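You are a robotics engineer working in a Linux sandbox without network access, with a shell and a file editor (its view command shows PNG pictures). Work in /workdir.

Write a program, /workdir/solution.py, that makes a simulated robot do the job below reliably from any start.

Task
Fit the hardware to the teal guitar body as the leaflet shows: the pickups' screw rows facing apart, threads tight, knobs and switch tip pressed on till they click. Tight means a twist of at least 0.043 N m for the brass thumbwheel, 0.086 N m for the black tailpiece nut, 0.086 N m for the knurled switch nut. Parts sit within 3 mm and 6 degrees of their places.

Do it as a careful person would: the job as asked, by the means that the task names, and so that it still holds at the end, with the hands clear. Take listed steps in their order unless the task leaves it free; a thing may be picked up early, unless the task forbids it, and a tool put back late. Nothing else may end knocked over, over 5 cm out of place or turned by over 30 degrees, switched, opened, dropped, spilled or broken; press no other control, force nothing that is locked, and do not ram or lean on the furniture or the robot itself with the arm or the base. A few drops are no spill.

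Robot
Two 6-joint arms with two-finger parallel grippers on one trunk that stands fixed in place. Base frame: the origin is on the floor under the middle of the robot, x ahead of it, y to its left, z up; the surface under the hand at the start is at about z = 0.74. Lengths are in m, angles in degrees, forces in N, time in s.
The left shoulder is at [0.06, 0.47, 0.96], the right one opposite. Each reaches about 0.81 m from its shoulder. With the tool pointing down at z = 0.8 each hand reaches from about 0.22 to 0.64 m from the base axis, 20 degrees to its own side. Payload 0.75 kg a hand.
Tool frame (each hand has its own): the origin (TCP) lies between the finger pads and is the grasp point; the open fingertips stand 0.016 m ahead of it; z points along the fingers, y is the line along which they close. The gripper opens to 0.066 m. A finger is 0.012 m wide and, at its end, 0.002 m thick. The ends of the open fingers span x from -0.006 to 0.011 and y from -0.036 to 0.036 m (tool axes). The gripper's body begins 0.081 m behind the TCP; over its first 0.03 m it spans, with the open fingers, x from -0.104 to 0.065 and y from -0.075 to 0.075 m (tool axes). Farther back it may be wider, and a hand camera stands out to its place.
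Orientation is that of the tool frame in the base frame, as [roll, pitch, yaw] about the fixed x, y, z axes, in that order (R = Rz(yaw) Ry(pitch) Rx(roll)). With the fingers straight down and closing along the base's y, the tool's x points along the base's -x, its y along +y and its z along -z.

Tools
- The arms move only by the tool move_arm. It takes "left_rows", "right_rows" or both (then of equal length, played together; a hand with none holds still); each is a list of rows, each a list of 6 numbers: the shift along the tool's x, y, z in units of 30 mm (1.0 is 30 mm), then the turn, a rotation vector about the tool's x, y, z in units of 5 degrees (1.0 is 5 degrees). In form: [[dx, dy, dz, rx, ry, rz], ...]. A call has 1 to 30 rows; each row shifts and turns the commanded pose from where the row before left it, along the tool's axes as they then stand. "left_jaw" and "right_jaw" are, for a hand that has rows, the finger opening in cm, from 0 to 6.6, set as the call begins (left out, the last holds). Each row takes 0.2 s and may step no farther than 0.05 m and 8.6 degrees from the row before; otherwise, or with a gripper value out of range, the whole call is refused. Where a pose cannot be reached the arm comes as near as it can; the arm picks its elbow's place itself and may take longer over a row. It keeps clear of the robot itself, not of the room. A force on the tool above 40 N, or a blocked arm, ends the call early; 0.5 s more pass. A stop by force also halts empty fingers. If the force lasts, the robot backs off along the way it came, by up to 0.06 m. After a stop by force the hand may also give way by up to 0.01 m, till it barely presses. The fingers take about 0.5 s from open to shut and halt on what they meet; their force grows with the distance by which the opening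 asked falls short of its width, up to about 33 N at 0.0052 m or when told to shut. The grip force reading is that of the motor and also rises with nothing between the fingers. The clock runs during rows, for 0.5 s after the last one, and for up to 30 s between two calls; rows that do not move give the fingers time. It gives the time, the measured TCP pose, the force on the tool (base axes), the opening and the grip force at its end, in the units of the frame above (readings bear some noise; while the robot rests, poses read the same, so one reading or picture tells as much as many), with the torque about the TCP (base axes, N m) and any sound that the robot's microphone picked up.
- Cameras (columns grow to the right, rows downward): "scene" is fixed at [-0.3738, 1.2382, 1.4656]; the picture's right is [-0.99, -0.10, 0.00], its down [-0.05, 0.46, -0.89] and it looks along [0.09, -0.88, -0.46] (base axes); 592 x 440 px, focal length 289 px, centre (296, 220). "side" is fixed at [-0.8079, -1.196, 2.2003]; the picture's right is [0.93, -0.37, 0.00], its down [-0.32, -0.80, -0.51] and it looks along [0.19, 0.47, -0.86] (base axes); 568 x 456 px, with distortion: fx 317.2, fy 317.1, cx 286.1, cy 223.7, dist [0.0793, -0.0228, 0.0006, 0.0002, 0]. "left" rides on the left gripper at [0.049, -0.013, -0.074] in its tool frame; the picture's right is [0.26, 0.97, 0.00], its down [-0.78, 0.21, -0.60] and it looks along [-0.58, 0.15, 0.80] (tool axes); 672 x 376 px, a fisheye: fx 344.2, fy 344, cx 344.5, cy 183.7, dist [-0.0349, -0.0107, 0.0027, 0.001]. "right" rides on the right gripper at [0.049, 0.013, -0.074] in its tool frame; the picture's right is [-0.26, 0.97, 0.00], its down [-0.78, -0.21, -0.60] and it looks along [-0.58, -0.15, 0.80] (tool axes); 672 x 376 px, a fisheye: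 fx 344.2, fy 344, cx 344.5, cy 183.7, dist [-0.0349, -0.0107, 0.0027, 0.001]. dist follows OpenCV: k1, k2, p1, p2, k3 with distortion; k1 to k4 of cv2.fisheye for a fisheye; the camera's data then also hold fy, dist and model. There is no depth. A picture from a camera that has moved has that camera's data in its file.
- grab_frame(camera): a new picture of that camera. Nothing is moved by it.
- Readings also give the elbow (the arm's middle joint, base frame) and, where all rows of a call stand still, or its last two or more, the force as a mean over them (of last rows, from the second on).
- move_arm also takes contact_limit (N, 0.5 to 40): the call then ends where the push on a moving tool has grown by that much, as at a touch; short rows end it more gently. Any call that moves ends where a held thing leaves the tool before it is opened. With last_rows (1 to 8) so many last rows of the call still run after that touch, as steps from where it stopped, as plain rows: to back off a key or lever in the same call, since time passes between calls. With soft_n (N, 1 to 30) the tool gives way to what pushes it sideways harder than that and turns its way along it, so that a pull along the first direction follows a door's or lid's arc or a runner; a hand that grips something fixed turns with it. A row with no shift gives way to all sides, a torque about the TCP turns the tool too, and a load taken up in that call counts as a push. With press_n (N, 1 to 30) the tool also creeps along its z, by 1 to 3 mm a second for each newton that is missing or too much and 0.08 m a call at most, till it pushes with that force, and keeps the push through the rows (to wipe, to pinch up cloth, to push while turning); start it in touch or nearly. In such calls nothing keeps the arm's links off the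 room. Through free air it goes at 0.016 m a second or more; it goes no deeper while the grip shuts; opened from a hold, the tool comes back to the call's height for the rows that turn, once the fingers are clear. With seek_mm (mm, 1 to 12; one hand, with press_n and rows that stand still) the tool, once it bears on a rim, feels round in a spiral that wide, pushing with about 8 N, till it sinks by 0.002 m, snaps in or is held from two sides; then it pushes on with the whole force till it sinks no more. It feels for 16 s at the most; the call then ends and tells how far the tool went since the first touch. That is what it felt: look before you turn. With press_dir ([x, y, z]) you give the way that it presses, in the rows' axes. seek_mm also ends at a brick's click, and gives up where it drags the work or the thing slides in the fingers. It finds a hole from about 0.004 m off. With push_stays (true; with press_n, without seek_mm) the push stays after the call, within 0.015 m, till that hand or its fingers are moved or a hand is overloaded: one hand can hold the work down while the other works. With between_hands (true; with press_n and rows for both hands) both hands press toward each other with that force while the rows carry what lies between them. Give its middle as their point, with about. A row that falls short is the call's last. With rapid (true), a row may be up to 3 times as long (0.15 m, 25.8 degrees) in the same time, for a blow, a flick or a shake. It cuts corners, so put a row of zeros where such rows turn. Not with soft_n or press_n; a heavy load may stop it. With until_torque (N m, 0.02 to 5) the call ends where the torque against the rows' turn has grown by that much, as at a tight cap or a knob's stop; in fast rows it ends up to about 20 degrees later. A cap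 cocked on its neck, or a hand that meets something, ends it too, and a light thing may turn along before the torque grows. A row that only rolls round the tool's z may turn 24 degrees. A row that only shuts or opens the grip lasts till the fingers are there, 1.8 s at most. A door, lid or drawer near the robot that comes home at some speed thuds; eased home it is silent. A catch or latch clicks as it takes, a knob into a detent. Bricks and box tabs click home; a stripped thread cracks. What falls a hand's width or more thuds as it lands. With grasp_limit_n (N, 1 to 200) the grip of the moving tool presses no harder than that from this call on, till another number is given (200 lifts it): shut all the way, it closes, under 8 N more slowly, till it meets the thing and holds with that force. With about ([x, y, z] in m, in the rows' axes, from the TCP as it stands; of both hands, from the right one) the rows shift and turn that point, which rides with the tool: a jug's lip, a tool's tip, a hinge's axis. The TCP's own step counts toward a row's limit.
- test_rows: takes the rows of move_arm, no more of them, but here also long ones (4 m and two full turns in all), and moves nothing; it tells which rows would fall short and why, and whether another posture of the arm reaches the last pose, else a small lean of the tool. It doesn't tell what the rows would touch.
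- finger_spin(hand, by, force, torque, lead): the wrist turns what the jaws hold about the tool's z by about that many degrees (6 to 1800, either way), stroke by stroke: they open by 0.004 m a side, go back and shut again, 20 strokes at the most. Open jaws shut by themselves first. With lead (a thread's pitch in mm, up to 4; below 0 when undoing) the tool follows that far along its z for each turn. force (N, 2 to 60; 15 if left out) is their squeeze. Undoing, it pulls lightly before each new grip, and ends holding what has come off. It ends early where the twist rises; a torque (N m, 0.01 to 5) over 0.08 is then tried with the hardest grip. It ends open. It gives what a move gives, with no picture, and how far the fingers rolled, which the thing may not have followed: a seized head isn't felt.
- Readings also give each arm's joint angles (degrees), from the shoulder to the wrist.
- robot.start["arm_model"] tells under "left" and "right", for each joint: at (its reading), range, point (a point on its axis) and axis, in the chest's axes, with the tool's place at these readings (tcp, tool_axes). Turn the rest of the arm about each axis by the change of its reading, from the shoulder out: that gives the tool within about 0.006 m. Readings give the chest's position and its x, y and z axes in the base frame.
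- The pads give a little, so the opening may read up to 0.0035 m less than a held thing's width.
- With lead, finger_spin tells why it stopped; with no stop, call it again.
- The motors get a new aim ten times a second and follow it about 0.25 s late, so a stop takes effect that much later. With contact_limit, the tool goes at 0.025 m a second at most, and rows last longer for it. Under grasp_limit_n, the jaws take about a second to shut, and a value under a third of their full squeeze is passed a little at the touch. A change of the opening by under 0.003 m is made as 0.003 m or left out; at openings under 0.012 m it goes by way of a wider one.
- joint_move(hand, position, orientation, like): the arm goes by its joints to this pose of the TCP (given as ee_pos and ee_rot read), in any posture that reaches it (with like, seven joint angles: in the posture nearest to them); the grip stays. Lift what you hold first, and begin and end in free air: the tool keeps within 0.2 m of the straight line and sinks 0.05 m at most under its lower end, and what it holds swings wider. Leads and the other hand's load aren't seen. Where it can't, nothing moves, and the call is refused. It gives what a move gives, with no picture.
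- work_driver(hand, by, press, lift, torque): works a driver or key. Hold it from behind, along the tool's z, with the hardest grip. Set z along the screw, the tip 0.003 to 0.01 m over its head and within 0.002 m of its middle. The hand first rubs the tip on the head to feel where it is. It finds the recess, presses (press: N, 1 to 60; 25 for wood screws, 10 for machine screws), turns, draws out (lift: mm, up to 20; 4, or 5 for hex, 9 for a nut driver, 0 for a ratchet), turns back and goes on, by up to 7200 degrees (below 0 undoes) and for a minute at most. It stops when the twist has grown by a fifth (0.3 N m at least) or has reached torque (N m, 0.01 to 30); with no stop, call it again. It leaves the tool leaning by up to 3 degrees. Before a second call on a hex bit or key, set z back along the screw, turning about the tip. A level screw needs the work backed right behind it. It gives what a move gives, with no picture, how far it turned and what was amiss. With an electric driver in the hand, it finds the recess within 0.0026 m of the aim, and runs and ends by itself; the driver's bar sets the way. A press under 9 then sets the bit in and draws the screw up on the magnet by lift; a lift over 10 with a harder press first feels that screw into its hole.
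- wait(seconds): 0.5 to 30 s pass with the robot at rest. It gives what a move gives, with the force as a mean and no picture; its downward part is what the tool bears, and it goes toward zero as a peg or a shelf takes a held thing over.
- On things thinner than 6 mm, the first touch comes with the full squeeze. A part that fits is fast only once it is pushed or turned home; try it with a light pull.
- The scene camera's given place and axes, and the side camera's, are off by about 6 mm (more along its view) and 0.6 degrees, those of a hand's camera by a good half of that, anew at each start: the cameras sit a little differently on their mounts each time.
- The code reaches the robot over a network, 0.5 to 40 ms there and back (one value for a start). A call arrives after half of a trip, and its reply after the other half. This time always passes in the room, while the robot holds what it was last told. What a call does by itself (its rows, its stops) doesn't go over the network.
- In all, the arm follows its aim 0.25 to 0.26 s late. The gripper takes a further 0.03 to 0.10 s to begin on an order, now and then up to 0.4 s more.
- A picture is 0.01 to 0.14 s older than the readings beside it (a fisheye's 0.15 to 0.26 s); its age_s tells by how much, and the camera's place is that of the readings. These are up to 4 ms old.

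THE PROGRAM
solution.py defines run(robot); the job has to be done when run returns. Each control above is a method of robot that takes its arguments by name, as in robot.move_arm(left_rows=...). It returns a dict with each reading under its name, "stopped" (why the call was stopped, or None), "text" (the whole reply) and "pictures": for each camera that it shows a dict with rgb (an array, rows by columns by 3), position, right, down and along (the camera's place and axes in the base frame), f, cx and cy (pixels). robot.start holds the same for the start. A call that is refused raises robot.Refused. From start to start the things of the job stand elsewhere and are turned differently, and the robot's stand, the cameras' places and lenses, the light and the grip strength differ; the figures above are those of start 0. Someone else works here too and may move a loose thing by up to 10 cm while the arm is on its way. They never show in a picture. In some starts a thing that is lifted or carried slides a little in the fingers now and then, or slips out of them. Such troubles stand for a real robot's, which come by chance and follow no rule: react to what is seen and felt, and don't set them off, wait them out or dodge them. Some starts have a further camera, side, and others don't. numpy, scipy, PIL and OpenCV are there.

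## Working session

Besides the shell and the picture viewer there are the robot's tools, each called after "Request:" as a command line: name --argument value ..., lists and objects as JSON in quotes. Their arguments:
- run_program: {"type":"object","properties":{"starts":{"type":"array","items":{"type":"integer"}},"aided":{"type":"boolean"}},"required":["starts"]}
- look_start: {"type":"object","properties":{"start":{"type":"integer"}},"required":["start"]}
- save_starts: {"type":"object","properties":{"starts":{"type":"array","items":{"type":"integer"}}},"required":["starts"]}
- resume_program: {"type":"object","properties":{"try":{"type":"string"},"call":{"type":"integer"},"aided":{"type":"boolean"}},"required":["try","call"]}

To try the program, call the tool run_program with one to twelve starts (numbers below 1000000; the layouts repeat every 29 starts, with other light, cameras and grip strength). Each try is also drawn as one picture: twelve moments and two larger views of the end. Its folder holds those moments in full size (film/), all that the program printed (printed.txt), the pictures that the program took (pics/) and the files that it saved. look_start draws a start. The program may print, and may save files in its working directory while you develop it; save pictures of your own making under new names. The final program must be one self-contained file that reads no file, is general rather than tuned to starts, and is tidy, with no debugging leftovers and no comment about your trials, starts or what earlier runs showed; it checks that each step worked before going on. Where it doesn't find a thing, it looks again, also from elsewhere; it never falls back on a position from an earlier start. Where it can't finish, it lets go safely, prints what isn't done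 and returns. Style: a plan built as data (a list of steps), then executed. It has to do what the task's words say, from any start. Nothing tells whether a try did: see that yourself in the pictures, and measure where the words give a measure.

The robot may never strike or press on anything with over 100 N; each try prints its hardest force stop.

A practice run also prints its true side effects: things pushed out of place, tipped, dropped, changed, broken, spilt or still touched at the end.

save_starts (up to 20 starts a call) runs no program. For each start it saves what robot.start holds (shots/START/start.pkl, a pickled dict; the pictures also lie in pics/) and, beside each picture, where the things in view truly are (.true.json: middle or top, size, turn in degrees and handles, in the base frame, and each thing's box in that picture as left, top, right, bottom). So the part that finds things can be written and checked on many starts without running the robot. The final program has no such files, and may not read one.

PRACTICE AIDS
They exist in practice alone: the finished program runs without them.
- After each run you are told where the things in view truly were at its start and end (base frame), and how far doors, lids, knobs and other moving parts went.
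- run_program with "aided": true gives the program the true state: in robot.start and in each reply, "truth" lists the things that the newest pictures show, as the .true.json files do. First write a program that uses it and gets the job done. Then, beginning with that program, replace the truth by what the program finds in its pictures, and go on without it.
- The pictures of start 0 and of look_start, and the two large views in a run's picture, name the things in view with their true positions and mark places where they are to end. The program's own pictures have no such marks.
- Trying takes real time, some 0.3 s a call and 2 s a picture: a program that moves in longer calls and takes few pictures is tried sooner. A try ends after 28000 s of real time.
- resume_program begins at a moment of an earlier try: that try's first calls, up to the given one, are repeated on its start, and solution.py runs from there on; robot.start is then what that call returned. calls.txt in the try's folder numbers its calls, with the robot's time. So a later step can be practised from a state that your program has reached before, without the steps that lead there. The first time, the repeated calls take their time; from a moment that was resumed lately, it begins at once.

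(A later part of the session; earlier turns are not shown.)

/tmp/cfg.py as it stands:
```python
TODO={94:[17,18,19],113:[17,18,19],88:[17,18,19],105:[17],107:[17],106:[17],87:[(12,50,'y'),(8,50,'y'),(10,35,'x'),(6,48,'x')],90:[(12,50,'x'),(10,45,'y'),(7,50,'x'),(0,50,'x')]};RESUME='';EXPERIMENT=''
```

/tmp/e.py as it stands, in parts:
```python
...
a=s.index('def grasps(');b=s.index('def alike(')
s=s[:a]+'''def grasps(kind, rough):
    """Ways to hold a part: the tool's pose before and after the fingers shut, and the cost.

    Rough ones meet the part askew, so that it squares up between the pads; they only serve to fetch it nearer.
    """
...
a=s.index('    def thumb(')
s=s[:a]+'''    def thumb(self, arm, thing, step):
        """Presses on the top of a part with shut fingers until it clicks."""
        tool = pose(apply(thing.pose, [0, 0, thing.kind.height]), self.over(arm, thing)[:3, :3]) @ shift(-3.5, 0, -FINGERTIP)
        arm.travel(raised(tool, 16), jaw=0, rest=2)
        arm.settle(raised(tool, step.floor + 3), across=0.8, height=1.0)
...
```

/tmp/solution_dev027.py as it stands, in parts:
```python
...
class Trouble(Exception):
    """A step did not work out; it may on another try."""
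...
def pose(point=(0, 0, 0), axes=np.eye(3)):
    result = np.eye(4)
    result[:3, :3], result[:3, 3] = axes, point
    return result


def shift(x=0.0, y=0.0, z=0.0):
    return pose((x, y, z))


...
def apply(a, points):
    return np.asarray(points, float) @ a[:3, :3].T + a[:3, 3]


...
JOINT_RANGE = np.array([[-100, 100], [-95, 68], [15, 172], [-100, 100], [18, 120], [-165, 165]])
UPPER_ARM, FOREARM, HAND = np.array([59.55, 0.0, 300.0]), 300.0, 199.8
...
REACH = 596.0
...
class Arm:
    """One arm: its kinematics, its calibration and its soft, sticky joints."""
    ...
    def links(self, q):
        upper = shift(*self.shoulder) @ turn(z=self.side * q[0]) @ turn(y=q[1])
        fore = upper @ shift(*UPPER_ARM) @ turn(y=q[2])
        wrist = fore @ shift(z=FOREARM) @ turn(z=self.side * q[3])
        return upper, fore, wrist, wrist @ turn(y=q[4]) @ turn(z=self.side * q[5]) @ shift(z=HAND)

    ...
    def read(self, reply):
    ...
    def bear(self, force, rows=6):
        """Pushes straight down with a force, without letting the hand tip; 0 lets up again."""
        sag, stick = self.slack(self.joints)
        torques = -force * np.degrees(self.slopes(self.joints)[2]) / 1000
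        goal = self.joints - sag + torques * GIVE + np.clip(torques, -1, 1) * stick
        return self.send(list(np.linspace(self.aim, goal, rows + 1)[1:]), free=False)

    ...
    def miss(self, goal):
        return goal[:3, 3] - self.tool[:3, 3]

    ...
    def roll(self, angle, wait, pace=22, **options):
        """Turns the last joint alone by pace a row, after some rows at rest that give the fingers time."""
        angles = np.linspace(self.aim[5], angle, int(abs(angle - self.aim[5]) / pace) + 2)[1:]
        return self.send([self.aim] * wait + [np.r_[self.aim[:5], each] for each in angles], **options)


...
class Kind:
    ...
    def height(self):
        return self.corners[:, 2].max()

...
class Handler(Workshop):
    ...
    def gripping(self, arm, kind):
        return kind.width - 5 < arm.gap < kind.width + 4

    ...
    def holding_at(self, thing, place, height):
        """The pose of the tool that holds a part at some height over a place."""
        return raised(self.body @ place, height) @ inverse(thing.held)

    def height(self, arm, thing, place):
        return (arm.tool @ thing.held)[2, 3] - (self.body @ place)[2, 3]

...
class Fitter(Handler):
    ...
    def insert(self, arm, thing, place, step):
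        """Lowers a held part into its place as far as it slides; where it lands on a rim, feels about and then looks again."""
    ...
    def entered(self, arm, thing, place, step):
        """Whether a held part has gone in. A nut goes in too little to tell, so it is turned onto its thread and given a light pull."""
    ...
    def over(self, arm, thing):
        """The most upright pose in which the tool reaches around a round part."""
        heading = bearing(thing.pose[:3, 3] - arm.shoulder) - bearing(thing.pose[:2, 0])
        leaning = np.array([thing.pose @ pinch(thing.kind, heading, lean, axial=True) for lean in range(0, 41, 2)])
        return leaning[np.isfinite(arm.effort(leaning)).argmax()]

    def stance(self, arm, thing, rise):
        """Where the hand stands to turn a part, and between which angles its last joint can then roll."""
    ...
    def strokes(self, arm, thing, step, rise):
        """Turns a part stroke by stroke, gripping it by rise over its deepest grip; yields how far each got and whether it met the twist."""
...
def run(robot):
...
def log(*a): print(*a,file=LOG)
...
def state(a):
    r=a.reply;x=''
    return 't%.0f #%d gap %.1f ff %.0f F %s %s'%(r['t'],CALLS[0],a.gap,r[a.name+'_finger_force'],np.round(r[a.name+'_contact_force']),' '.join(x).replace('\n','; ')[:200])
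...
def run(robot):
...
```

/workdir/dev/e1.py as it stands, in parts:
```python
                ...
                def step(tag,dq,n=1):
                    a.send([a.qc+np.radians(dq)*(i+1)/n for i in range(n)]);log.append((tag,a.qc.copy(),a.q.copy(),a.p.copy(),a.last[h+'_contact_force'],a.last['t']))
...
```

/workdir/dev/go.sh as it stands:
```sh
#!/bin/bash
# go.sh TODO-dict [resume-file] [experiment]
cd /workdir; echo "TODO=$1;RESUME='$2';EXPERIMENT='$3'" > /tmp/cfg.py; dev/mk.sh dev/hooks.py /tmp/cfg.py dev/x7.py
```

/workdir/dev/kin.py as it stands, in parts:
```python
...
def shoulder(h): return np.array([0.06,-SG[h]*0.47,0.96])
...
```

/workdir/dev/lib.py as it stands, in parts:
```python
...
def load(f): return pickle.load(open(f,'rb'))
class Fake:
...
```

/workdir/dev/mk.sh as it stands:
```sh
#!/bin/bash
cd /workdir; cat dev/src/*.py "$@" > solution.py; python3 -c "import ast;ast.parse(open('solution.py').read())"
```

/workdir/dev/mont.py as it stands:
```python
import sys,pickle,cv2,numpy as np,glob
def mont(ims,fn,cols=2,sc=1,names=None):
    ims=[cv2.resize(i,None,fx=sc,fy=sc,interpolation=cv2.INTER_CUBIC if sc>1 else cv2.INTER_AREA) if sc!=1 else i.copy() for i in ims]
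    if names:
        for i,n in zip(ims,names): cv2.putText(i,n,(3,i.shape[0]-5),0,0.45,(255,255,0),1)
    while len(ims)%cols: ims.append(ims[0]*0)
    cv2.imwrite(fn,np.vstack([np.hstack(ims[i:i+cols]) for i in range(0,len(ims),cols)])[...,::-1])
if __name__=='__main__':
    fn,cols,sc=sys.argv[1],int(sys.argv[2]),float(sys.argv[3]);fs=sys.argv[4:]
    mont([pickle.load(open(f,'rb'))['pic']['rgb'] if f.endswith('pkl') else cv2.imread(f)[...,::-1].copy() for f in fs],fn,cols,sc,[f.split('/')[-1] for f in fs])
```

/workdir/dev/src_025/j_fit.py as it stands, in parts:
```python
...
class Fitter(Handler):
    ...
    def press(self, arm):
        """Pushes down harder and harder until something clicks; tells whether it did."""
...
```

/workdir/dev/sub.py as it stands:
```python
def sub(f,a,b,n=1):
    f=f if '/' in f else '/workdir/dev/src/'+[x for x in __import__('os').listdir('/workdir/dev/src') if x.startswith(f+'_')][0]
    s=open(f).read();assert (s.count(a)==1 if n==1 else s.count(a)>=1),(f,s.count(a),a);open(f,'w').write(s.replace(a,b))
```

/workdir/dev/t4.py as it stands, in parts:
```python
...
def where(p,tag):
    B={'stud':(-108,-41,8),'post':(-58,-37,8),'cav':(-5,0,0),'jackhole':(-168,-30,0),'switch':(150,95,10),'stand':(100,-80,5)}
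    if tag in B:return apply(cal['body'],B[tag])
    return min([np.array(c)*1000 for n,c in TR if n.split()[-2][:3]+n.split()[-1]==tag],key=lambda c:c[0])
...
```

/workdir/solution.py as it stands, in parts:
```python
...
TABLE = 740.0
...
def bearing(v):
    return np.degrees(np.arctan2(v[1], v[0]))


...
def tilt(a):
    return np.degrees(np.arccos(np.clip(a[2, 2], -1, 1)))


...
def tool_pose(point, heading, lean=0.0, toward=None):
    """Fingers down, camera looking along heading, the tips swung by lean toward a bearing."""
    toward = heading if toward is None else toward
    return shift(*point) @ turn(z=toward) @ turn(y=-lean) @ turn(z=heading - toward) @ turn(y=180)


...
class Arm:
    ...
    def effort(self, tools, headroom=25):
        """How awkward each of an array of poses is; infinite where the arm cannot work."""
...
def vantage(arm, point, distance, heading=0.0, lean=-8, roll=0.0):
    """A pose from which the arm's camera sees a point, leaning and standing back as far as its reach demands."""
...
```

```bash
cd /workdir && cat dev/lib.py | head -60; python3 - <<'E'
import pickle
d=pickle.load(open('shots/0/start.pkl','rb'))
print(d['arm_model']['right'])
E
```

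```text
import glob,pickle,sys
sys.path.insert(0,'/workdir/dev')
from mont import mont
log=lambda *a:None
exec(compile(''.join(open(f).read() for f in sorted(glob.glob('/workdir/dev/src/*.py'))),'/workdir/solution.py','exec'))
np.set_printoptions(precision=2,suppress=True,linewidth=200)
def load(f): return pickle.load(open(f,'rb'))
class Fake:
    def __init__(s,start): s.start=start
def dots(pic,edges,sc=1,im=None,col=(255,0,0),hid=False):
    if im is None:
        im=np.clip(pic.rgb,0,255).astype(np.uint8)
        if hid: im[pic.hidden>0,2]=140
        if sc!=1: im=cv2.resize(im,None,fx=sc,fy=sc,interpolation=cv2.INTER_CUBIC)
    for p in pic.project(edges[:,:3]):
        if np.all(abs(p)<2000):cv2.circle(im,tuple(np.round(((p+.5)*sc-.5)*16).astype(int)),8,col,-1,cv2.LINE_AA,4)
    return im
def getpic(f,cal=None):
    d=load(f);arm=Arm(Fake(d['read']),d['hand'])
    arm.zero,arm.base,arm.mount=cal['arms'][d['hand']] if cal else (d['zero'],d['base'],d['mount'])
    arm.tint=d.get('tint',arm.tint);p=Picture(arm,d['pic']);p.d=d;p.f=f;return p
def crop(p,X,half,sc,edges=None,gamma=1):
    c=p.project(np.array(X,float));x,y=np.round(c).astype(int)-half;M=np.array([[sc,0,-x*sc+(sc-1)/2],[0,sc,-y*sc+(sc-1)/2]],float)
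    im=cv2.warpAffine(((p.d['pic']['rgb']/255.)**gamma*255).astype(np.uint8),M,(int(2*half*sc),int(2*half*sc)),flags=cv2.INTER_CUBIC)
    if edges is not None:
        for q in p.project(edges[:,:3])@M[:,:2].T+M[:,2]:
            if abs(q).max()<3000:cv2.circle(im,tuple(np.round(q*16).astype(int)),10,(255,0,0),-1,cv2.LINE_AA,4)
    return im
{'at': [40.17, 6.4, 0.0, 93.86, 0.05, 80.42, 40.02], 'range': [[-175.0, 175.0], [-104.0, 70.0], [0.0, 0.0], [2.0, 178.0], [-175.0, 175.0], [-105.0, 126.0], [-175.0, 175.0]], 'point': [[0.06, -0.47, -0.0481], [0.06, -0.47, 0.0], [0.06, -0.47, 0.0], [0.1308, -0.4102, 0.2915], [0.2812, -0.2833, 0.2559], [0.3564, -0.2198, 0.238], [0.3554, -0.2206, 0.1333]], 'axis': [[0.0, 0.0, 1.0], [-0.645, 0.7642, 0.0], [0.0, 0.0, 0.0], [-0.645, 0.7642, 0.0], [0.752, 0.6347, -0.1781], [-0.6449, 0.7643, 0.0009], [-0.0097, -0.007, -0.9999]], 'slides': [False, False, False, False, False, False, False], 'tcp': [0.3545, -0.2213, 0.0383], 'tool_axes': [[-1.0, -0.0016, 0.0089], [-0.0017, 1.0, -0.007], [-0.0089, -0.007, -0.9999]]}
```

```bash
cd /workdir && cat > /tmp/w.py <<'E'
exec(open('/workdir/dev/lib.py').read())
import re
st=load('shots/0/start.pkl');A={n[0]:Arm(Fake(st),n) for n in('left','right')}
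ok=[];bad=[]
for f in glob.glob('runs/02[5-7]_start*/trace.txt'):
    try:L=open(f.replace('trace','log')).read()
    except:continue
    b={int(x) for x in re.findall(r'#(\d+) >>[^\n]*robot.s body',L)}
    for l in open(f):
        m=re.match(r'#(\d+) (\w) .* q \[([^]]*)\]',l)
        if not m:continue
        q=np.array(m[3].split(),float);a=A[m[2]];u,fo,w,t=a.links(q)
        cam=apply(t,a.mount[:3,3])
        row=np.r_[np.hypot(*w[:2,3]),w[0,3],abs(w[1,3]),w[2,3],cam[0],abs(cam[1]),cam[2],q]
        (bad if int(m[1]) in b else ok).append(row)
ok=np.array(ok);bad=np.array(bad);np.set_printoptions(precision=0)
print(bad);print(len(ok));o=ok[np.argsort(ok[:,0])];print(o[:120:3]);print([(r,(ok[:,0]<r).sum()) for r in(220,240,260,280,300)])
E
python3 /tmp/w.py
```

```text
[[186. 163.  90. 983. 280.  41. 933.  75.  27. 110. -80.  32. -66.]
 [186. 163.  90. 982. 279.  41. 933.  75.  27. 110. -80.  32. -66.]
 [186. 163.  90. 982. 279.  41. 932.  75.  27. 110. -80.  32. -66.]
 [203. 174. 105. 983. 292.  61. 934.  73.  25. 113. -82.  32. -63.]
 [203. 174. 105. 983. 292.  61. 934.  73.  25. 113. -83.  32. -63.]
 [203. 174. 106. 982. 292.  61. 934.  73.  25. 113. -83.  32. -63.]
 [226. 184. 131. 982. 304.  94. 932.  70.  23. 118. -86.  32. -58.]
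 [226. 184. 130. 981. 304.  91. 931.  70.  23. 118. -87.  31. -58.]
 [226. 185. 130. 981. 304.  90. 932.  70.  23. 118. -87.  31. -58.]
 [227. 185. 131. 982. 305.  93. 932.  70.  23. 118. -86.  32. -58.]
 [226. 185. 131. 981. 305.  93. 931.  70.  23. 118. -86.  32. -58.]
 [226. 185. 131. 981. 305.  93. 931.  70.  23. 118. -86.  32. -58.]
 [200. 141. 142. 977. 184. 230. 883.  76.  21. 123. -49.  67.  52.]
 [251. 203. 147. 944. 326. 162. 889.  66.  28. 120. -78.  42. -46.]
 [211. 188.  95. 978. 315.  94. 929.  71.  28. 110. -72.  44. -60.]
 [211. 188.  96. 977. 315.  94. 928.  71.  28. 110. -72.  44. -59.]
 [211. 188.  96. 976. 315.  94. 927.  71.  28. 110. -72.  44. -59.]]
5540
[[ 186.  161.   93.  985.  277.   43.  935.   75.   26.  111.  -80.   32.  -66.]
 [ 200.  169.  106.  984.  288.   62.  935.   73.   25.  113.  -82.   33.  -63.]
 [ 211.  188.   96.  976.  314.   94.  926.   71.   28.  110.  -72.   44.  -59.]
 [ 225.  182.  133.  983.  302.   95.  932.   70.   22.  118.  -86.   32.  -58.]
 [ 227.  218.   65.  947.  333.   15.  897.   69.   37.  100.  -83.   28.  -69.]
 [ 231.  222.   62.  937.  337.   13.  885.   68.   39.   98.  -82.   27.  -70.]
 [ 248.  244.   40. 1085.  190.   60.  963.   67.   27.   85.   -1.   74.   45.]
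 [ 249.  244.   46. 1083.  186.   64.  962.   66.   26.   87.    1.   74.   46.]
 [ 252.  207.  144.  946.  330.  158.  891.   66.   28.  119.  -77.   41.  -49.]
 [ 253.  206.  147.  942.  330.  158.  888.   66.   28.  119.  -80.   41.  -45.]
 [ 254.  241.   82. 1080.  188.   99.  956.   65.   21.   97.   -2.   68.   47.]
 [ 256.  244.   78. 1081.  190.  100.  959.   65.   22.   95.   -2.   71.   44.]
 [ 258.  238.  100.  963.  349.   61.  896.   64.   32.  106.  -68.   25.  -81.]
 [ 259.  248.   77. 1077.  192.   99.  955.   64.   22.   95.   -1.   70.   44.]
 [ 261.  257.   41. 1083.  193.   57.  965.   65.   28.   84.    3.   76.   47.]
 [ 262.  248.   86. 1077.  193.  113.  956.   64.   21.   97.   -3.   72.   44.]
 [ 268.  264.   45. 1081.  199.   55.  963.   64.   28.   84.    4.   74.   47.]
 [ 270.  265.   49. 1085.  200.   30.  968.   68.   47.   50.    4.   93.   49.]
 [ 272.  243.  122. 1080.  197.  148.  955.   62.   15.  106.   -6.   66.   42.]
 [ 274.  273.   25.  977.  274.   75.  851.   67.   50.   65.    3.   23.    1.]
 [ 279.  275.   43.  965.  276.   92.  839.   67.   55.   58.    3.   26.    1.]
 [ 280.  277.   40.  959.  278.   90.  834.   67.   55.   59.    3.   24.    1.]
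 [ 280.  278.   39.  958.  278.   89.  832.   67.   55.   59.    3.   24.    1.]
 [ 281.  239.  149.  960.  360.  124.  905.   61.   27.  116.  -89.   28.  -56.]
 [ 285.  244.  147.  959.  368.  130.  906.   60.   27.  116.  -88.   31.  -55.]
 [ 289.  247.  149.  961.  371.  131.  907.   60.   27.  116.  -88.   30.  -56.]
 [ 293.  291.   39. 1084.  247.   17.  969.   66.   47.   49.    3.   93.   -4.]
 [ 296.  262.  138.  950.  381.  115.  892.   59.   31.  111.  -85.   26.  -61.]
 [ 296.  260.  142.  942.  380.  118.  884.   59.   31.  112.  -89.   26.  -57.]
 [ 296.  261.  140.  944.  382.  115.  887.   59.   31.  112.  -89.   26.  -58.]
 [ 297.  260.  144.  946.  385.  125.  897.   58.   31.  113.  -95.   30.  -50.]
 [ 298.  262.  142.  939.  384.  116.  885.   58.   32.  112.  -94.   27.  -53.]
 [ 298.  296.   35.  963.  328.   10.  840.   61.   44.   82.  -52.   23.   77.]
 [ 300.  297.   41. 1087.  240.   52.  964.   61.   31.   78.    0.   77.   48.]
 [ 301.  294.   63. 1024.  263.   73.  892.   60.   33.   88.    4.   48.   -0.]
 [ 301.  295.   61. 1007.  265.   71.  875.   60.   35.   88.    4.   46.   -0.]
 [ 302.  295.   60. 1008.  265.   72.  876.   60.   35.   88.    4.   47.   -0.]
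 [ 302.  268.  140.  939.  392.  122.  886.   58.   33.  111.  -92.   29.  -53.]
 [ 302.  268.  139.  939.  392.  122.  886.   58.   33.  111.  -91.   29.  -54.]
 [ 304.  269.  141.  941.  393.  122.  889.   58.   32.  111.  -92.   28.  -53.]]
[(220, np.int64(8)), (240, np.int64(17)), (260, np.int64(41)), (280, np.int64(61)), (300, np.int64(98))]
```

```bash
cd /workdir && cp -r dev/src dev/src_027 && PYTHONPATH=dev python3 - <<'E'
from sub import sub
# trunk
sub('b','''        able = (span < REACH) & (lean < 52) & (q > JOINT_RANGE[:, 0]).all(-1) & (q < JOINT_RANGE[:, 1]).all(-1)
        return np.where(able, cost, np.inf)''','''        able = (span < REACH) & (lean < 52) & (q > JOINT_RANGE[:, 0]).all(-1) & (q < JOINT_RANGE[:, 1]).all(-1)
        off_trunk = (abs(tools[..., :2, 3] - HAND * tools[..., :2, 2]) > TRUNK).any(-1)
        return np.where(able & off_trunk, cost, np.inf)''')
sub('b','''REACH = 596.0
''','''REACH = 596.0
TRUNK = np.array([215.0, 260.0])    # the wrists stay outside this much of x and y
''')
# clicks
sub('b','''        self.clicks = 0
''','''        self.clicked = False
''')
sub('b','''self.clicks += any(''','''self.clicked |= any(''')
sub('j','''        deep = max(step.entry - 4, step.floor)
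''','''        deep, arm.clicked = max(step.entry - 4, step.floor), False
''')
sub('j','''            if self.height(arm, thing, place) < step.entry - 1:
''','''            if step.push and arm.clicked:
                return
            if self.height(arm, thing, place) < step.entry - 1:
''')
sub('j','''            if self.entered(arm, thing, place, step):
                return''','''            if step.push and arm.clicked or self.entered(arm, thing, place, step):
                return''')
sub('j','''    def thumb(self, arm, thing, step):
        """Presses on the top of a part with shut fingers, harder and harder, until it clicks or the fingers slip off."""
        heard, axes = arm.clicks, self.over(arm, thing)[:3, :3]
''','''    def press(self, arm, tool):
        """Pushes down harder and harder, until there is a click or the fingers slip past a pose."""
        for force in (9, 12, 14, 16, 18, 20):
            if arm.clicked or arm.push > 31 or arm.miss(tool)[2] > 4 or arm.bear(force, 3):
                break
            log('    press', force, -arm.miss(tool), state(arm))  # dev
        arm.bear(0)

    def thumb(self, arm, thing, step):
        """Presses a part home with the ends of the shut fingers."""
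        axes, arm.clicked = self.over(arm, thing)[:3, :3], False
''')
sub('j','''        for force in (9, 12, 14, 16, 18, 20):
            if arm.clicks > heard or arm.push > 31 or arm.miss(tool)[2] > 4 or arm.bear(force, 3):
                break
            log('    press', force, -arm.miss(tool), state(arm))  # dev
        arm.bear(0)
        thing.clicked = arm.clicks > heard
''','''        self.press(arm, tool)
        thing.clicked = arm.clicked
''')
sub('j','''            self.insert(arm, thing, place, step)
''','''            self.insert(arm, thing, place, step)
            if step.springs:
                self.press(arm, self.holding_at(thing, place, 0))
            thing.clicked = step.push and arm.clicked
''')
sub('k','''    host: Kind = None
''','''    springs: bool = False   # it jumps off if let go before the click, so it is pressed while held
    host: Kind = None
''')
sub('k','''7, 1.6, push=True, host''','''7, 3, push=True, springs=True, host''')
# tightening
sub('j','''    def stance(self, arm, thing, rise):
        """Where the hand stands to turn a part, and between which angles its last joint can then roll."""''',
'''    def stance(self, arm, thing, rise):
        """Where the hand stands to turn a part, and between which angles its last joint can then roll.

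        The pads lie beside the wrist's axis, so only short strokes hold a part in their middle; the deepest grip needs that.
        """''')
sub('j','''        centre = shift(*-3 * tools''','''        run = run if rise else run[abs(run - run.mean()) < 12.1]
        centre = shift(*-3 * tools''')
sub('j','''        kind, firm = thing.kind, 0
        if thing.turned < 0.7 * step.thread:
            for _, tight in self.strokes(arm, thing, step, step.high_grip):
                if tight or thing.turned > 0.8 * step.thread or not self.gripping(arm, kind):''','''        kind = thing.kind
        if thing.turned < 0.6 * step.thread and not thing.firm:
            for _, tight in self.strokes(arm, thing, step, step.high_grip):
                if tight or thing.turned > 0.7 * step.thread or not self.gripping(arm, kind):''')
sub('j','''            firm = (firm + 1 if share < 0.72 else 1) if tight else 0
            if not self.gripping(arm, kind) or thing.turned > 1.7 * step.thread and not firm:
                thing.turned, thing.spins = 0.0, self.gripping(arm, kind)
                raise Trouble(f"the {kind.name} is not on its thread")
            if firm == 3:
                break''','''            if not self.gripping(arm, kind):
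                thing.escapes += 1
                if thing.turned < 360 or thing.escapes % 3 == 0:
                    thing.turned, thing.firm = 0.0, 0
                raise Trouble(f"the fingers lost the {kind.name}")
            thing.firm = (thing.firm + 1 if share < 0.72 else 1) if tight else 0
            if thing.firm >= 3:
                break
            if thing.turned > 1.7 * step.thread and not tight:
                thing.turned, thing.spins = 0.0, True
                raise Trouble(f"the {kind.name} is not on its thread")''')
sub('j','''            thing.turned = 0.0
            raise Trouble(f"the {kind.name} does not sit in its place")''','''            thing.turned, thing.firm = 0.0, 0
            raise Trouble(f"the {kind.name} does not sit in its place")''')
sub('e','''    spins: bool = False ''','''    firm: int = 0           # in how many strokes running it has met the twist
    escapes: int = 0        # how often the fingers have lost it while turning it
    spins: bool = False ''')
E
cat dev/src/c_vision.py dev/src/f_search.py
```

```text
# ---------------------------------------------------------------- pictures

def finger_edges(gap):
    """The three straight edges of each fingertip that stand against the background."""
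    lines = []
    for side in (-1, 1):
        mirror = np.array([1, side, 1])
        for start, way, first, last in (((8.3, 0.05, 16.0), (-1, -0.01, -0.04), 1.5, 8.5),
                                        ((-1.35, -0.05, 15.6), (-0.37, 0.10, -1), 2, 30),
                                        ((8.3, 1.94, 16.0), (0.21, 0.43, -1), 1.5, 22)):
            points = (start + np.outer(np.linspace(first, last, 14), way) + [0, gap / 2, 0]) * mirror
            sense = side * (1 if way[0] > 0 else -1)
            lines.append(np.c_[points, np.tile(way * mirror * sense, (14, 1))])
    return np.vstack(lines)


def finger_screens(gap):
    """Convex solids that hide what the fingers hide from their camera."""
    tip = [(8.3, 0, 16), (8.3, 2, 16), (-1.4, 0, 16), (-23, 6, -47), (-33, 73, -46), (9, 6, -26), (17, 25, -31)]
    root = [(13, 6, -24), (5, 30, -22), (15, 6, -34), (27, 29, -46), (-7, 12, -60), (22, 26, -68), (-26, 6, -48),
            (-18, 34, -50), (-20, 10, -76), (-24, 50, -84)]
    return [(np.array(solid) + [0, gap / 2, 0]) * [1, side, 1] for solid in (tip, root) for side in (-1, 1)]


def outline_of(corners, eye, spacing):
    """Points and directions along the silhouette of a convex solid seen from eye."""
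    ahead = unit(corners.mean(0) - eye)
    across = unit(np.cross(ahead, np.eye(3)[abs(ahead).argmin()]))
    rays = corners - eye
    flat = rays @ np.c_[across, np.cross(ahead, across)] / np.maximum(rays @ ahead, 1e-3)[:, None]
    order = cv2.convexHull((flat * 1000).astype(np.float32), returnPoints=False)[:, 0]
    order = np.r_[order, order[0]]
    lengths = np.r_[0, np.cumsum(np.linalg.norm(np.diff(flat[order], axis=0), axis=1) + 1e-9)]
    count = int(np.clip(lengths[-1] / spacing, 12, 400))
    along = (np.arange(count) + 0.5) / count * lengths[-1]
    piece = np.searchsorted(lengths, along) - 1
    first, way = corners[order[piece]], np.diff(corners[order], axis=0)[piece]
    share = (along - lengths[piece]) / np.diff(lengths)[piece]
    return np.c_[first + way * share[:, None], unit(way)]


class Picture:
    """A frame of a hand camera, with the pose of the hand that took it."""

    def __init__(self, arm, frame):
        self.arm, self.joints, self.reading, self.gap = arm, arm.joints, arm.reading, arm.gap
        self.focal = np.array([frame["f"], frame["fy"]])
        self.centre = np.array([frame["cx"], frame["cy"]])
        self.distortion = np.r_[frame["dist"][::-1], 1.0]
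        self.rgb = cv2.GaussianBlur(np.asarray(frame["rgb"], np.float32), (0, 0), 0.6)
        self.layers = {}
        self.place()

    def place(self):
        """Takes over the arm's present calibration."""
        self.tool = self.arm.correct(self.joints, self.reading)
        self.camera = self.tool @ self.arm.mount
        rows, columns = np.indices(self.rgb.shape[:2])
        self.hidden = (np.hypot(columns - self.centre[0], rows - self.centre[1]) > 345).astype(np.uint8)
        for solid in finger_screens(self.gap):
            self.cover(self.hidden, apply(self.tool, solid), 2)

    def project(self, points):
        local = (points - self.camera[:3, 3]) @ self.camera[:3, :3]
        radius = np.hypot(local[..., 0], local[..., 1]) + 1e-9
        angle = np.minimum(np.arctan2(radius, local[..., 2]), 1.5)
        scale = angle * np.polyval(self.distortion, angle ** 2) / radius
        return self.centre + self.focal * local[..., :2] * scale[..., None]

    def cover(self, mask, corners, margin):
        """Paints the silhouette of a convex solid into a mask."""
        polygon = self.project(outline_of(corners, self.camera[:3, 3], 0.012)[:, :3])
        polygon = [np.round(polygon * 8).astype(np.int32)]
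        cv2.fillPoly(mask, polygon, 1, shift=3)
        if margin:
            cv2.polylines(mask, polygon, True, 1, 2 * margin, shift=3)

    def screened(self, solids, margin=2):
        """The mask of hidden pixels, with some convex solids added."""
        mask = self.hidden.copy()
        for corners in solids:
            if (unit(corners - self.camera[:3, 3]) @ self.camera[:3, 2]).max() > 0.5:
                self.cover(mask, corners, margin)
        return mask

    def layer(self, name):
        if name not in self.layers:
            self.layers = dict(list(self.layers.items())[-2:])
            self.layers[name] = LOOKS[name](self.rgb * self.arm.tint).astype(np.float32)
            if name == "gold":
                glare = ramp(self.rgb[..., :2].min(2), 225, 245) * ramp(self.rgb[..., 2] / (self.rgb[..., 1] + 1), 0.92, 0.82)
                self.layers[name] = np.maximum(self.layers[name], glare)
        return self.layers[name]


def sample(image, pixels, outside=0.0):
    pixels = np.asarray(pixels, np.float32)
    return cv2.remap(image, pixels[..., 0], pixels[..., 1], cv2.INTER_LINEAR, borderValue=outside)


def ramp(value, low, high):
    return np.clip((value - low) / (high - low), 0, 1)


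def neutral(rgb):
    return ramp((rgb.min(2) + 4) / (rgb.max(2) + 4), 0.6, 0.8)


def golden(rgb):
    red, green, blue = rgb.transpose(2, 0, 1) + 4
    sheen = ramp(abs(green / red - 1), 0.14, 0.08) * ramp(blue / green, 0.85, 0.78) * ramp(green, 100, 140)
    return np.maximum(ramp(blue / green, 0.68, 0.52) * ramp(red, 49, 89), sheen)


# How much each pixel looks like a material; colours are scaled so that the table reads as WOOD.
WOOD = np.array([190.0, 149.0, 105.0])
LOOKS = {
    "finger": lambda rgb: -np.log(rgb.max(2) + 20) / 1.2,
    "bare": lambda rgb: (rgb @ [1, -0.5, -0.5]) / 70,
    "pale": lambda rgb: neutral(rgb) * ramp(rgb.max(2), 50, 95),
    "chrome": lambda rgb: LOOKS["pale"](rgb),
    "black": lambda rgb: np.maximum(ramp(rgb.max(2), 80, 45), neutral(rgb) * ramp(rgb.max(2), 160, 110)),
    "gold": golden,
    "bright": lambda rgb: np.log(rgb.min(2) + 20) / 0.7,
    "mixed": lambda rgb: np.max([LOOKS[name](rgb) for name in ("pale", "black", "gold")], axis=0),
}
PLAIN = {"any": 0.7, "chrome": 0.7}     # the share of the edges that show on mirroring parts


def find_edges(picture, look, edges, span, hidden):
    """Looks across model edges (world points and directions) for the step from the material to its surroundings.

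    Returns which were in view, how clear each step is, its distance in pixels and the pixels per millimetre of each point.
    """
    points = edges[:, :3]
    pixels = picture.project(points)
    slope = (picture.project(points[:, None] + 0.05 * np.eye(3)) - pixels[:, None]) / 0.05
    way = unit(np.einsum("ni,nij->nj", edges[:, 3:6], slope))
    normal = np.c_[way[:, 1], -way[:, 0]]
    steps = np.arange(-span - 3, span + 3.01, 0.5)
    grid = pixels[:, None] + steps[:, None] * normal[:, None]
    covered = sample(hidden, grid, 1) > 0
    if look == "any":
        fall = np.linalg.norm(ndimage.gaussian_filter1d(np.log(sample(picture.rgb, grid) + 20), 2.0, axis=1, order=1), axis=2) * 9
    else:
        fall = -ndimage.gaussian_filter1d(sample(picture.layer(look), grid), 2.0, axis=1, order=1) * 6.5
    fall[ndimage.maximum_filter1d(covered, 7, axis=1)] = 0
    score = np.minimum(fall, 0.7 + 0.1 * fall) * np.exp(-0.5 * (steps / (span + 1)) ** 2)
    best, each = score[:, 6:-6].argmax(1) + 6, np.arange(len(points))
    clarity = fall[each, best]
    change = ndimage.gaussian_filter1d(sample(picture.rgb, grid), 1.2, axis=1, order=1)
    change = np.einsum("nkc,nc->nk", change, change[each, best])
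    for _ in range(3):
        best = best + np.argmax([change[each, best + k] for k in (-1, 0, 1)], axis=0) - 1
    before, peak, after = (change[each, best + k] for k in (-1, 0, 1))
    distance = steps[best] + np.clip(0.25 * (before - after) / np.minimum(before - 2 * peak + after, -1e-9), -0.5, 0.5)
    visible = ~covered[:, len(steps) // 2 - 3:len(steps) // 2 + 4].any(1)
    return visible, clarity, distance, np.einsum("nij,nj->ni", slope, normal)


@dataclass
class Fit:
    pose: np.ndarray
    seen: int
    matched: int
    weight: np.ndarray

    @property
    def quality(self):
        return min(self.matched / max(self.seen, 12), 1)

    @property
    def sound(self):
        return self.matched >= 25 and self.quality >= 0.5 or self.matched >= 14 and self.quality >= 0.7

    @property
    def evidence(self):
        return self.matched - self.seen / 2


def fit(views, guess, doubt, spans=(8, 5, 3, 2, 2), axes=None):
    """Moves a model until its edges lie on those in the pictures; the edges may all stand out a little, as under glare.

    views lists (picture, mask of hidden pixels, function that gives the edges); doubt is the prior spread along and about axes.
    """
    anchor = guess if axes is None else pose(guess[:3, 3], axes[:3, :3])
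    prior, moved, result = np.diag(1 / np.square([*doubt, 0.3])), np.zeros(7), Fit(guess, 0, 0, np.zeros((6, 6)))
    for span in spans:
        frame, rows, gaps, seen = anchor @ nudge(moved[:6]), [np.zeros((0, 7))], [np.zeros(0)], 0
        for picture, hidden, edges_of in views:
            for look, edges in edges_of(result.pose, picture):
                if len(edges):
                    visible, clarity, distance, pull = find_edges(picture, look, edges, span, hidden)
                    good = visible & (clarity > 0.2)
                    pull, lever = pull[good] @ frame[:3, :3], apply(inverse(frame), edges[good, :3])
                    rows.append(np.c_[pull, np.radians(np.cross(lever, pull)), np.ones(len(pull))])
                    gaps.append(distance[good])
                    seen += visible.sum() * PLAIN.get(look, 1)
        rows, gaps, step = np.vstack(rows), np.concatenate(gaps), np.zeros(7)
        for scale in np.geomspace(span / 1.5, max(span / 8, 0.4), 6):
            trust = 1 / (1 + ((rows @ step - gaps) / scale) ** 2) / max(scale, 0.7) ** 2
            weight = rows.T @ (rows * trust[:, None])
            step = np.linalg.solve(weight + prior + np.diag([0] * 6 + [50 * (span > 3)]), rows.T @ (trust * gaps) - prior @ moved)
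        moved[:6] = offset(anchor, frame @ nudge(step[:6]))
        matched = int((abs(rows @ step - gaps) < 1.0).sum())
        result = Fit(anchor @ nudge(moved[:6]) @ inverse(anchor) @ guess, int(seen), matched, weight[:6, :6])
    return result


def carried(where, edges):
    """Points, and the directions that go with them, in the frame in which a pose is given."""
    return np.hstack([apply(where, edges[:, :3]), *(edges[:, k:k + 3] @ where[:3, :3].T for k in range(3, edges.shape[1], 3))])


def measure_mount(arm, pictures):
    """Finds how the camera sits on the hand from where the fingers appear."""
    for picture in pictures:
        picture.place()
    found = []
    for picture in pictures:
        clear = np.zeros_like(picture.hidden)
        edges = finger_edges(picture.gap)
        found.append(fit([(picture, clear, lambda where, _: [("finger", carried(where, edges))])], picture.tool,
                         (3, 3, 3, 0.3, 0.3, 0.3), (26, 22, 14, 8, 5, 3, 2)))
    good = [offset(picture.tool, f.pose) for picture, f in zip(pictures, found) if f.quality > 0.6]
    if good:
        arm.mount = inverse(nudge(np.median(good, axis=0))) @ arm.mount
    return len(good)


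# ---------------------------------------------------------------- finding parts

def mosaic(views, look, frame, half, pitch):
    """A plan of the xy plane of a frame, from the pictures that see each spot best."""
    total, weights = 0.0, 1e-9
    for picture, hidden in views:
        flat, distance = plan_view(picture, np.dstack([picture.layer(look), 1 - hidden.astype(np.float32)]), frame, half, pitch)
        weight = (flat[..., 1] > 0.99) * ((picture.camera[2, 3] - frame[2, 3]) / distance) ** 4 * (200 / distance) ** 2 * (distance < 420)
        total, weights = total + weight * flat[..., 0], weights + weight
    return (total / weights).astype(np.float32)


def stencils(kind, angles, pitch):
    """For each turn of a part, weights that add up its face and take away its surroundings."""
    outline = kind.face[:, :2]
    size = 2 * int((np.hypot(*outline.T).max() + 8) / pitch) + 1

    def depth_in(polygon):
        fine = np.zeros((3 * size, 3 * size), np.uint8)
        cv2.fillPoly(fine, [cv2.convexHull(np.round(3 * (polygon / pitch + size // 2) + 1).astype(np.int32))], 1)
        return (ndimage.distance_transform_edt(fine) - ndimage.distance_transform_edt(1 - fine)) * pitch / 3

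    depth = depth_in(outline)
    face, band = depth > 0, (depth < -2) & (depth > -6)
    band = band / band.sum() * (1 if kind is LEAFLET else 1.5)
    if kind.hollow is not None:
        depth = depth_in(kind.hollow)
        face, band = face & (depth < 0), 0.7 * band + 0.4 * (depth > 1.5) / (depth > 1.5).sum()
    fine, middle = (9 * (face / face.sum() - band)).astype(np.float32), (1.5 * size - 0.5,) * 2
    return [cv2.resize(cv2.warpAffine(fine, cv2.getRotationMatrix2D(middle, -angle, 1), fine.shape), (size, size),
                       interpolation=cv2.INTER_AREA) for angle in angles]


def likely_places(views, kind, centre, half, free=None, angles=None, count=7):
    """Where on a level surface, within half of centre, the pictures look most like a part: (score, pose), best first."""
    pitch = np.clip(kind.radius / 16, 1.5, 3)
    frame = shift(*centre) @ shift(z=(kind.face[:, 2].min() + kind.face[:, 2].max()) / 2)
    wide = np.ceil((np.array(half) + min(kind.radius, 90) + 8) / pitch) * pitch
    plan = mosaic(views, kind.colour, frame, wide, pitch)
    if angles is None:
        angles = np.linspace(0, kind.period, int(kind.period * max(kind.radius, 20) / 320), endpoint=False) if kind.period else [0]
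    scores = np.array([cv2.filter2D(plan, -1, stencil, borderType=cv2.BORDER_CONSTANT) for stencil in stencils(kind, angles, pitch)])
    spots = np.indices(plan.shape).transpose(1, 2, 0)[..., ::-1] * pitch - wide
    best, found = scores.max(0) * (abs(spots) <= half).all(-1), []
    if free:
        best *= free(spots + centre[:2])
    for _ in range(count):
        _, score, _, (column, row) = cv2.minMaxLoc(best)
        if score < 0.12:
            break
        found.append((score, shift(*centre) @ shift(*spots[row, column]) @ turn(z=angles[scores[:, row, column].argmax()])))
        cv2.circle(best, (column, row), int(max(kind.width, 0.8 * kind.radius) / pitch), 0, -1)
    return found


def best_view(views, kind, place):
    """The picture that shows most of a part, and largest."""
    def merit(view):
        picture, hidden = view
        clear = 1 - sample(hidden, picture.project(apply(place, kind.corners))[None], 1).mean()
        way = picture.camera[:3, 3] - place[:3, 3]
        return clear ** 3 * way[2] / (way @ way)
    return max(views, key=merit)


def fit_lying(view, kind, guess, spans=(8, 5, 3, 2), sure=False):
    """Fits a part that lies about: either way round if its ends differ, and aslant if it will not fit level."""
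    guesses = [guess, guess @ turn(z=180)] if kind.period == 360 and not sure else [guess]
    spin = 6 if kind.period else 0.1
    fits = [fit([(*view, kind.edges)], start, (5, 5, 1, 0.3, 0.3, spin), spans, np.eye(4)) for start in guesses]
    best = fits[-1] if fits[-1].evidence > fits[0].evidence + 1 else fits[0]
    if kind.height < 4 and best.quality < 0.85:
        for angle in range(0, 360, 60):
            start = raised(best.pose, 5) @ turn(z=angle) @ turn(x=14) @ turn(z=-angle)
            slanted = fit([(*view, kind.edges)], start, (5, 5, 3, 10, 10, spin), (12, 8, 5, 3, 2, 2), np.eye(4))
            if slanted.quality > best.quality + 0.08:
                best = slanted
    return best


def fit_attitude(views, kinds, point):
    """In which of some attitudes a part lies over a point, by several views: (merit, kind, pose)."""
    found = []
    for kind in kinds:
        middle = (kind.corners.min(0) + kind.corners.max(0)) / 2 * [1, 1, 0]
        for angle in np.arange(0, kind.period or 1, 15):
            start = shift(*point) @ turn(z=angle) @ shift(*-middle)
            fits = [fit([(*view, kind.edges)], start, (4, 4, 0.7, 0.3, 0.3, 6 if kind.period else 0.1), (16, 12, 8, 5, 3, 2), np.eye(4)) for view in views]
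            best = max(fits, key=lambda each: each.evidence).pose
            merit = kind.credit * sum(each.matched for each in fits) / (sum(each.seen for each in fits) + 20)
            found.append((merit, kind, pose((*best[:2, 3], point[2]), best[:3, :3])))
    return max(found, key=lambda entry: entry[0])


def fit_held(picture, kind, guess):
    """Fits a part that the fingers hold; where it does not fit, it may have slid or swivelled between them."""
    swivel = 8 if kind.height < 4 else 1.5 if kind.period else 0.4
    views, spin = [(picture, picture.hidden, kind.edges)], 0.6 if kind.period else 0.1
    best = fit(views, guess, (1.5, 0.3, 0.6, 0.3, swivel, spin), (10, 6, 4, 3, 2), picture.tool)
    if best.quality < 0.7:
        pivot = picture.tool @ shift(3, 0, 12)
        for slide, angle in itertools.product((0, -4, 4, -9, 9), (0, -15, 15)):
            start = pivot @ shift(x=slide) @ turn(y=angle) @ inverse(pivot) @ guess
            doubt = (3, 0.5, 3, 1.5, 8, 3) if kind.period else (3, 0.5, 1.5, 0.5, 4 if angle else 0.4, spin)
            slid = fit(views, start, doubt, (16, 10, 6, 4, 3, 2), picture.tool)
            if slid.matched > 1.15 * best.matched + 3 and slid.quality > (0.6 if kind.period or not angle else 0.8):
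                best = slid
    return best
```

```bash
cd /workdir && PYTHONPATH=dev python3 - <<'E'
from sub import sub
sub('k','7, 3, push=True, springs','8, 3, push=True, springs')
E
dev/go.sh "{}" && python3 -c "
exec(open('solution.py').read().replace('open(\'log.txt\'','open(\'/tmp/log.txt\'').replace('open(\'trace.txt\'','open(\'/tmp/trace.txt\''))
import pickle
st=pickle.load(open('shots/0/start.pkl','rb'))
class F:start=st
for n in('left','right'):
    a=Arm(F,n);print(a.effort(a.tool),a.effort(np.array([a.tool,tool_pose((250,-50,800),0,30)])))
    for x,y in((260,90),(260,-70),(310,230),(300,-260)):
        t=vantage(a,(x,y,TABLE),230,-0.7*bearing(np.array([x,y])-a.shoulder[:2]));print(n,x,y,None if t is None else (t[:3,3].round(),round(180-tilt(t))))
"
```

```text
0.07048672489531962 [0.07  inf]
left 260 90 (array([241.,  96., 884.]), 8)
left 260 -70 (array([234., -58., 882.]), 6)
left 310 230 (array([294., 237., 884.]), 8)
left 300 -260 (array([ 254., -176.,  852.]), 28)
0.03865553480194116 [0.04  inf]
right 260 90 (array([235.,  70., 882.]), 2)
right 260 -70 (array([241., -76., 884.]), 8)
right 310 230 (array([245., 158., 852.]), 20)
right 300 -260 (array([ 285., -267.,  884.]), 8)
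```

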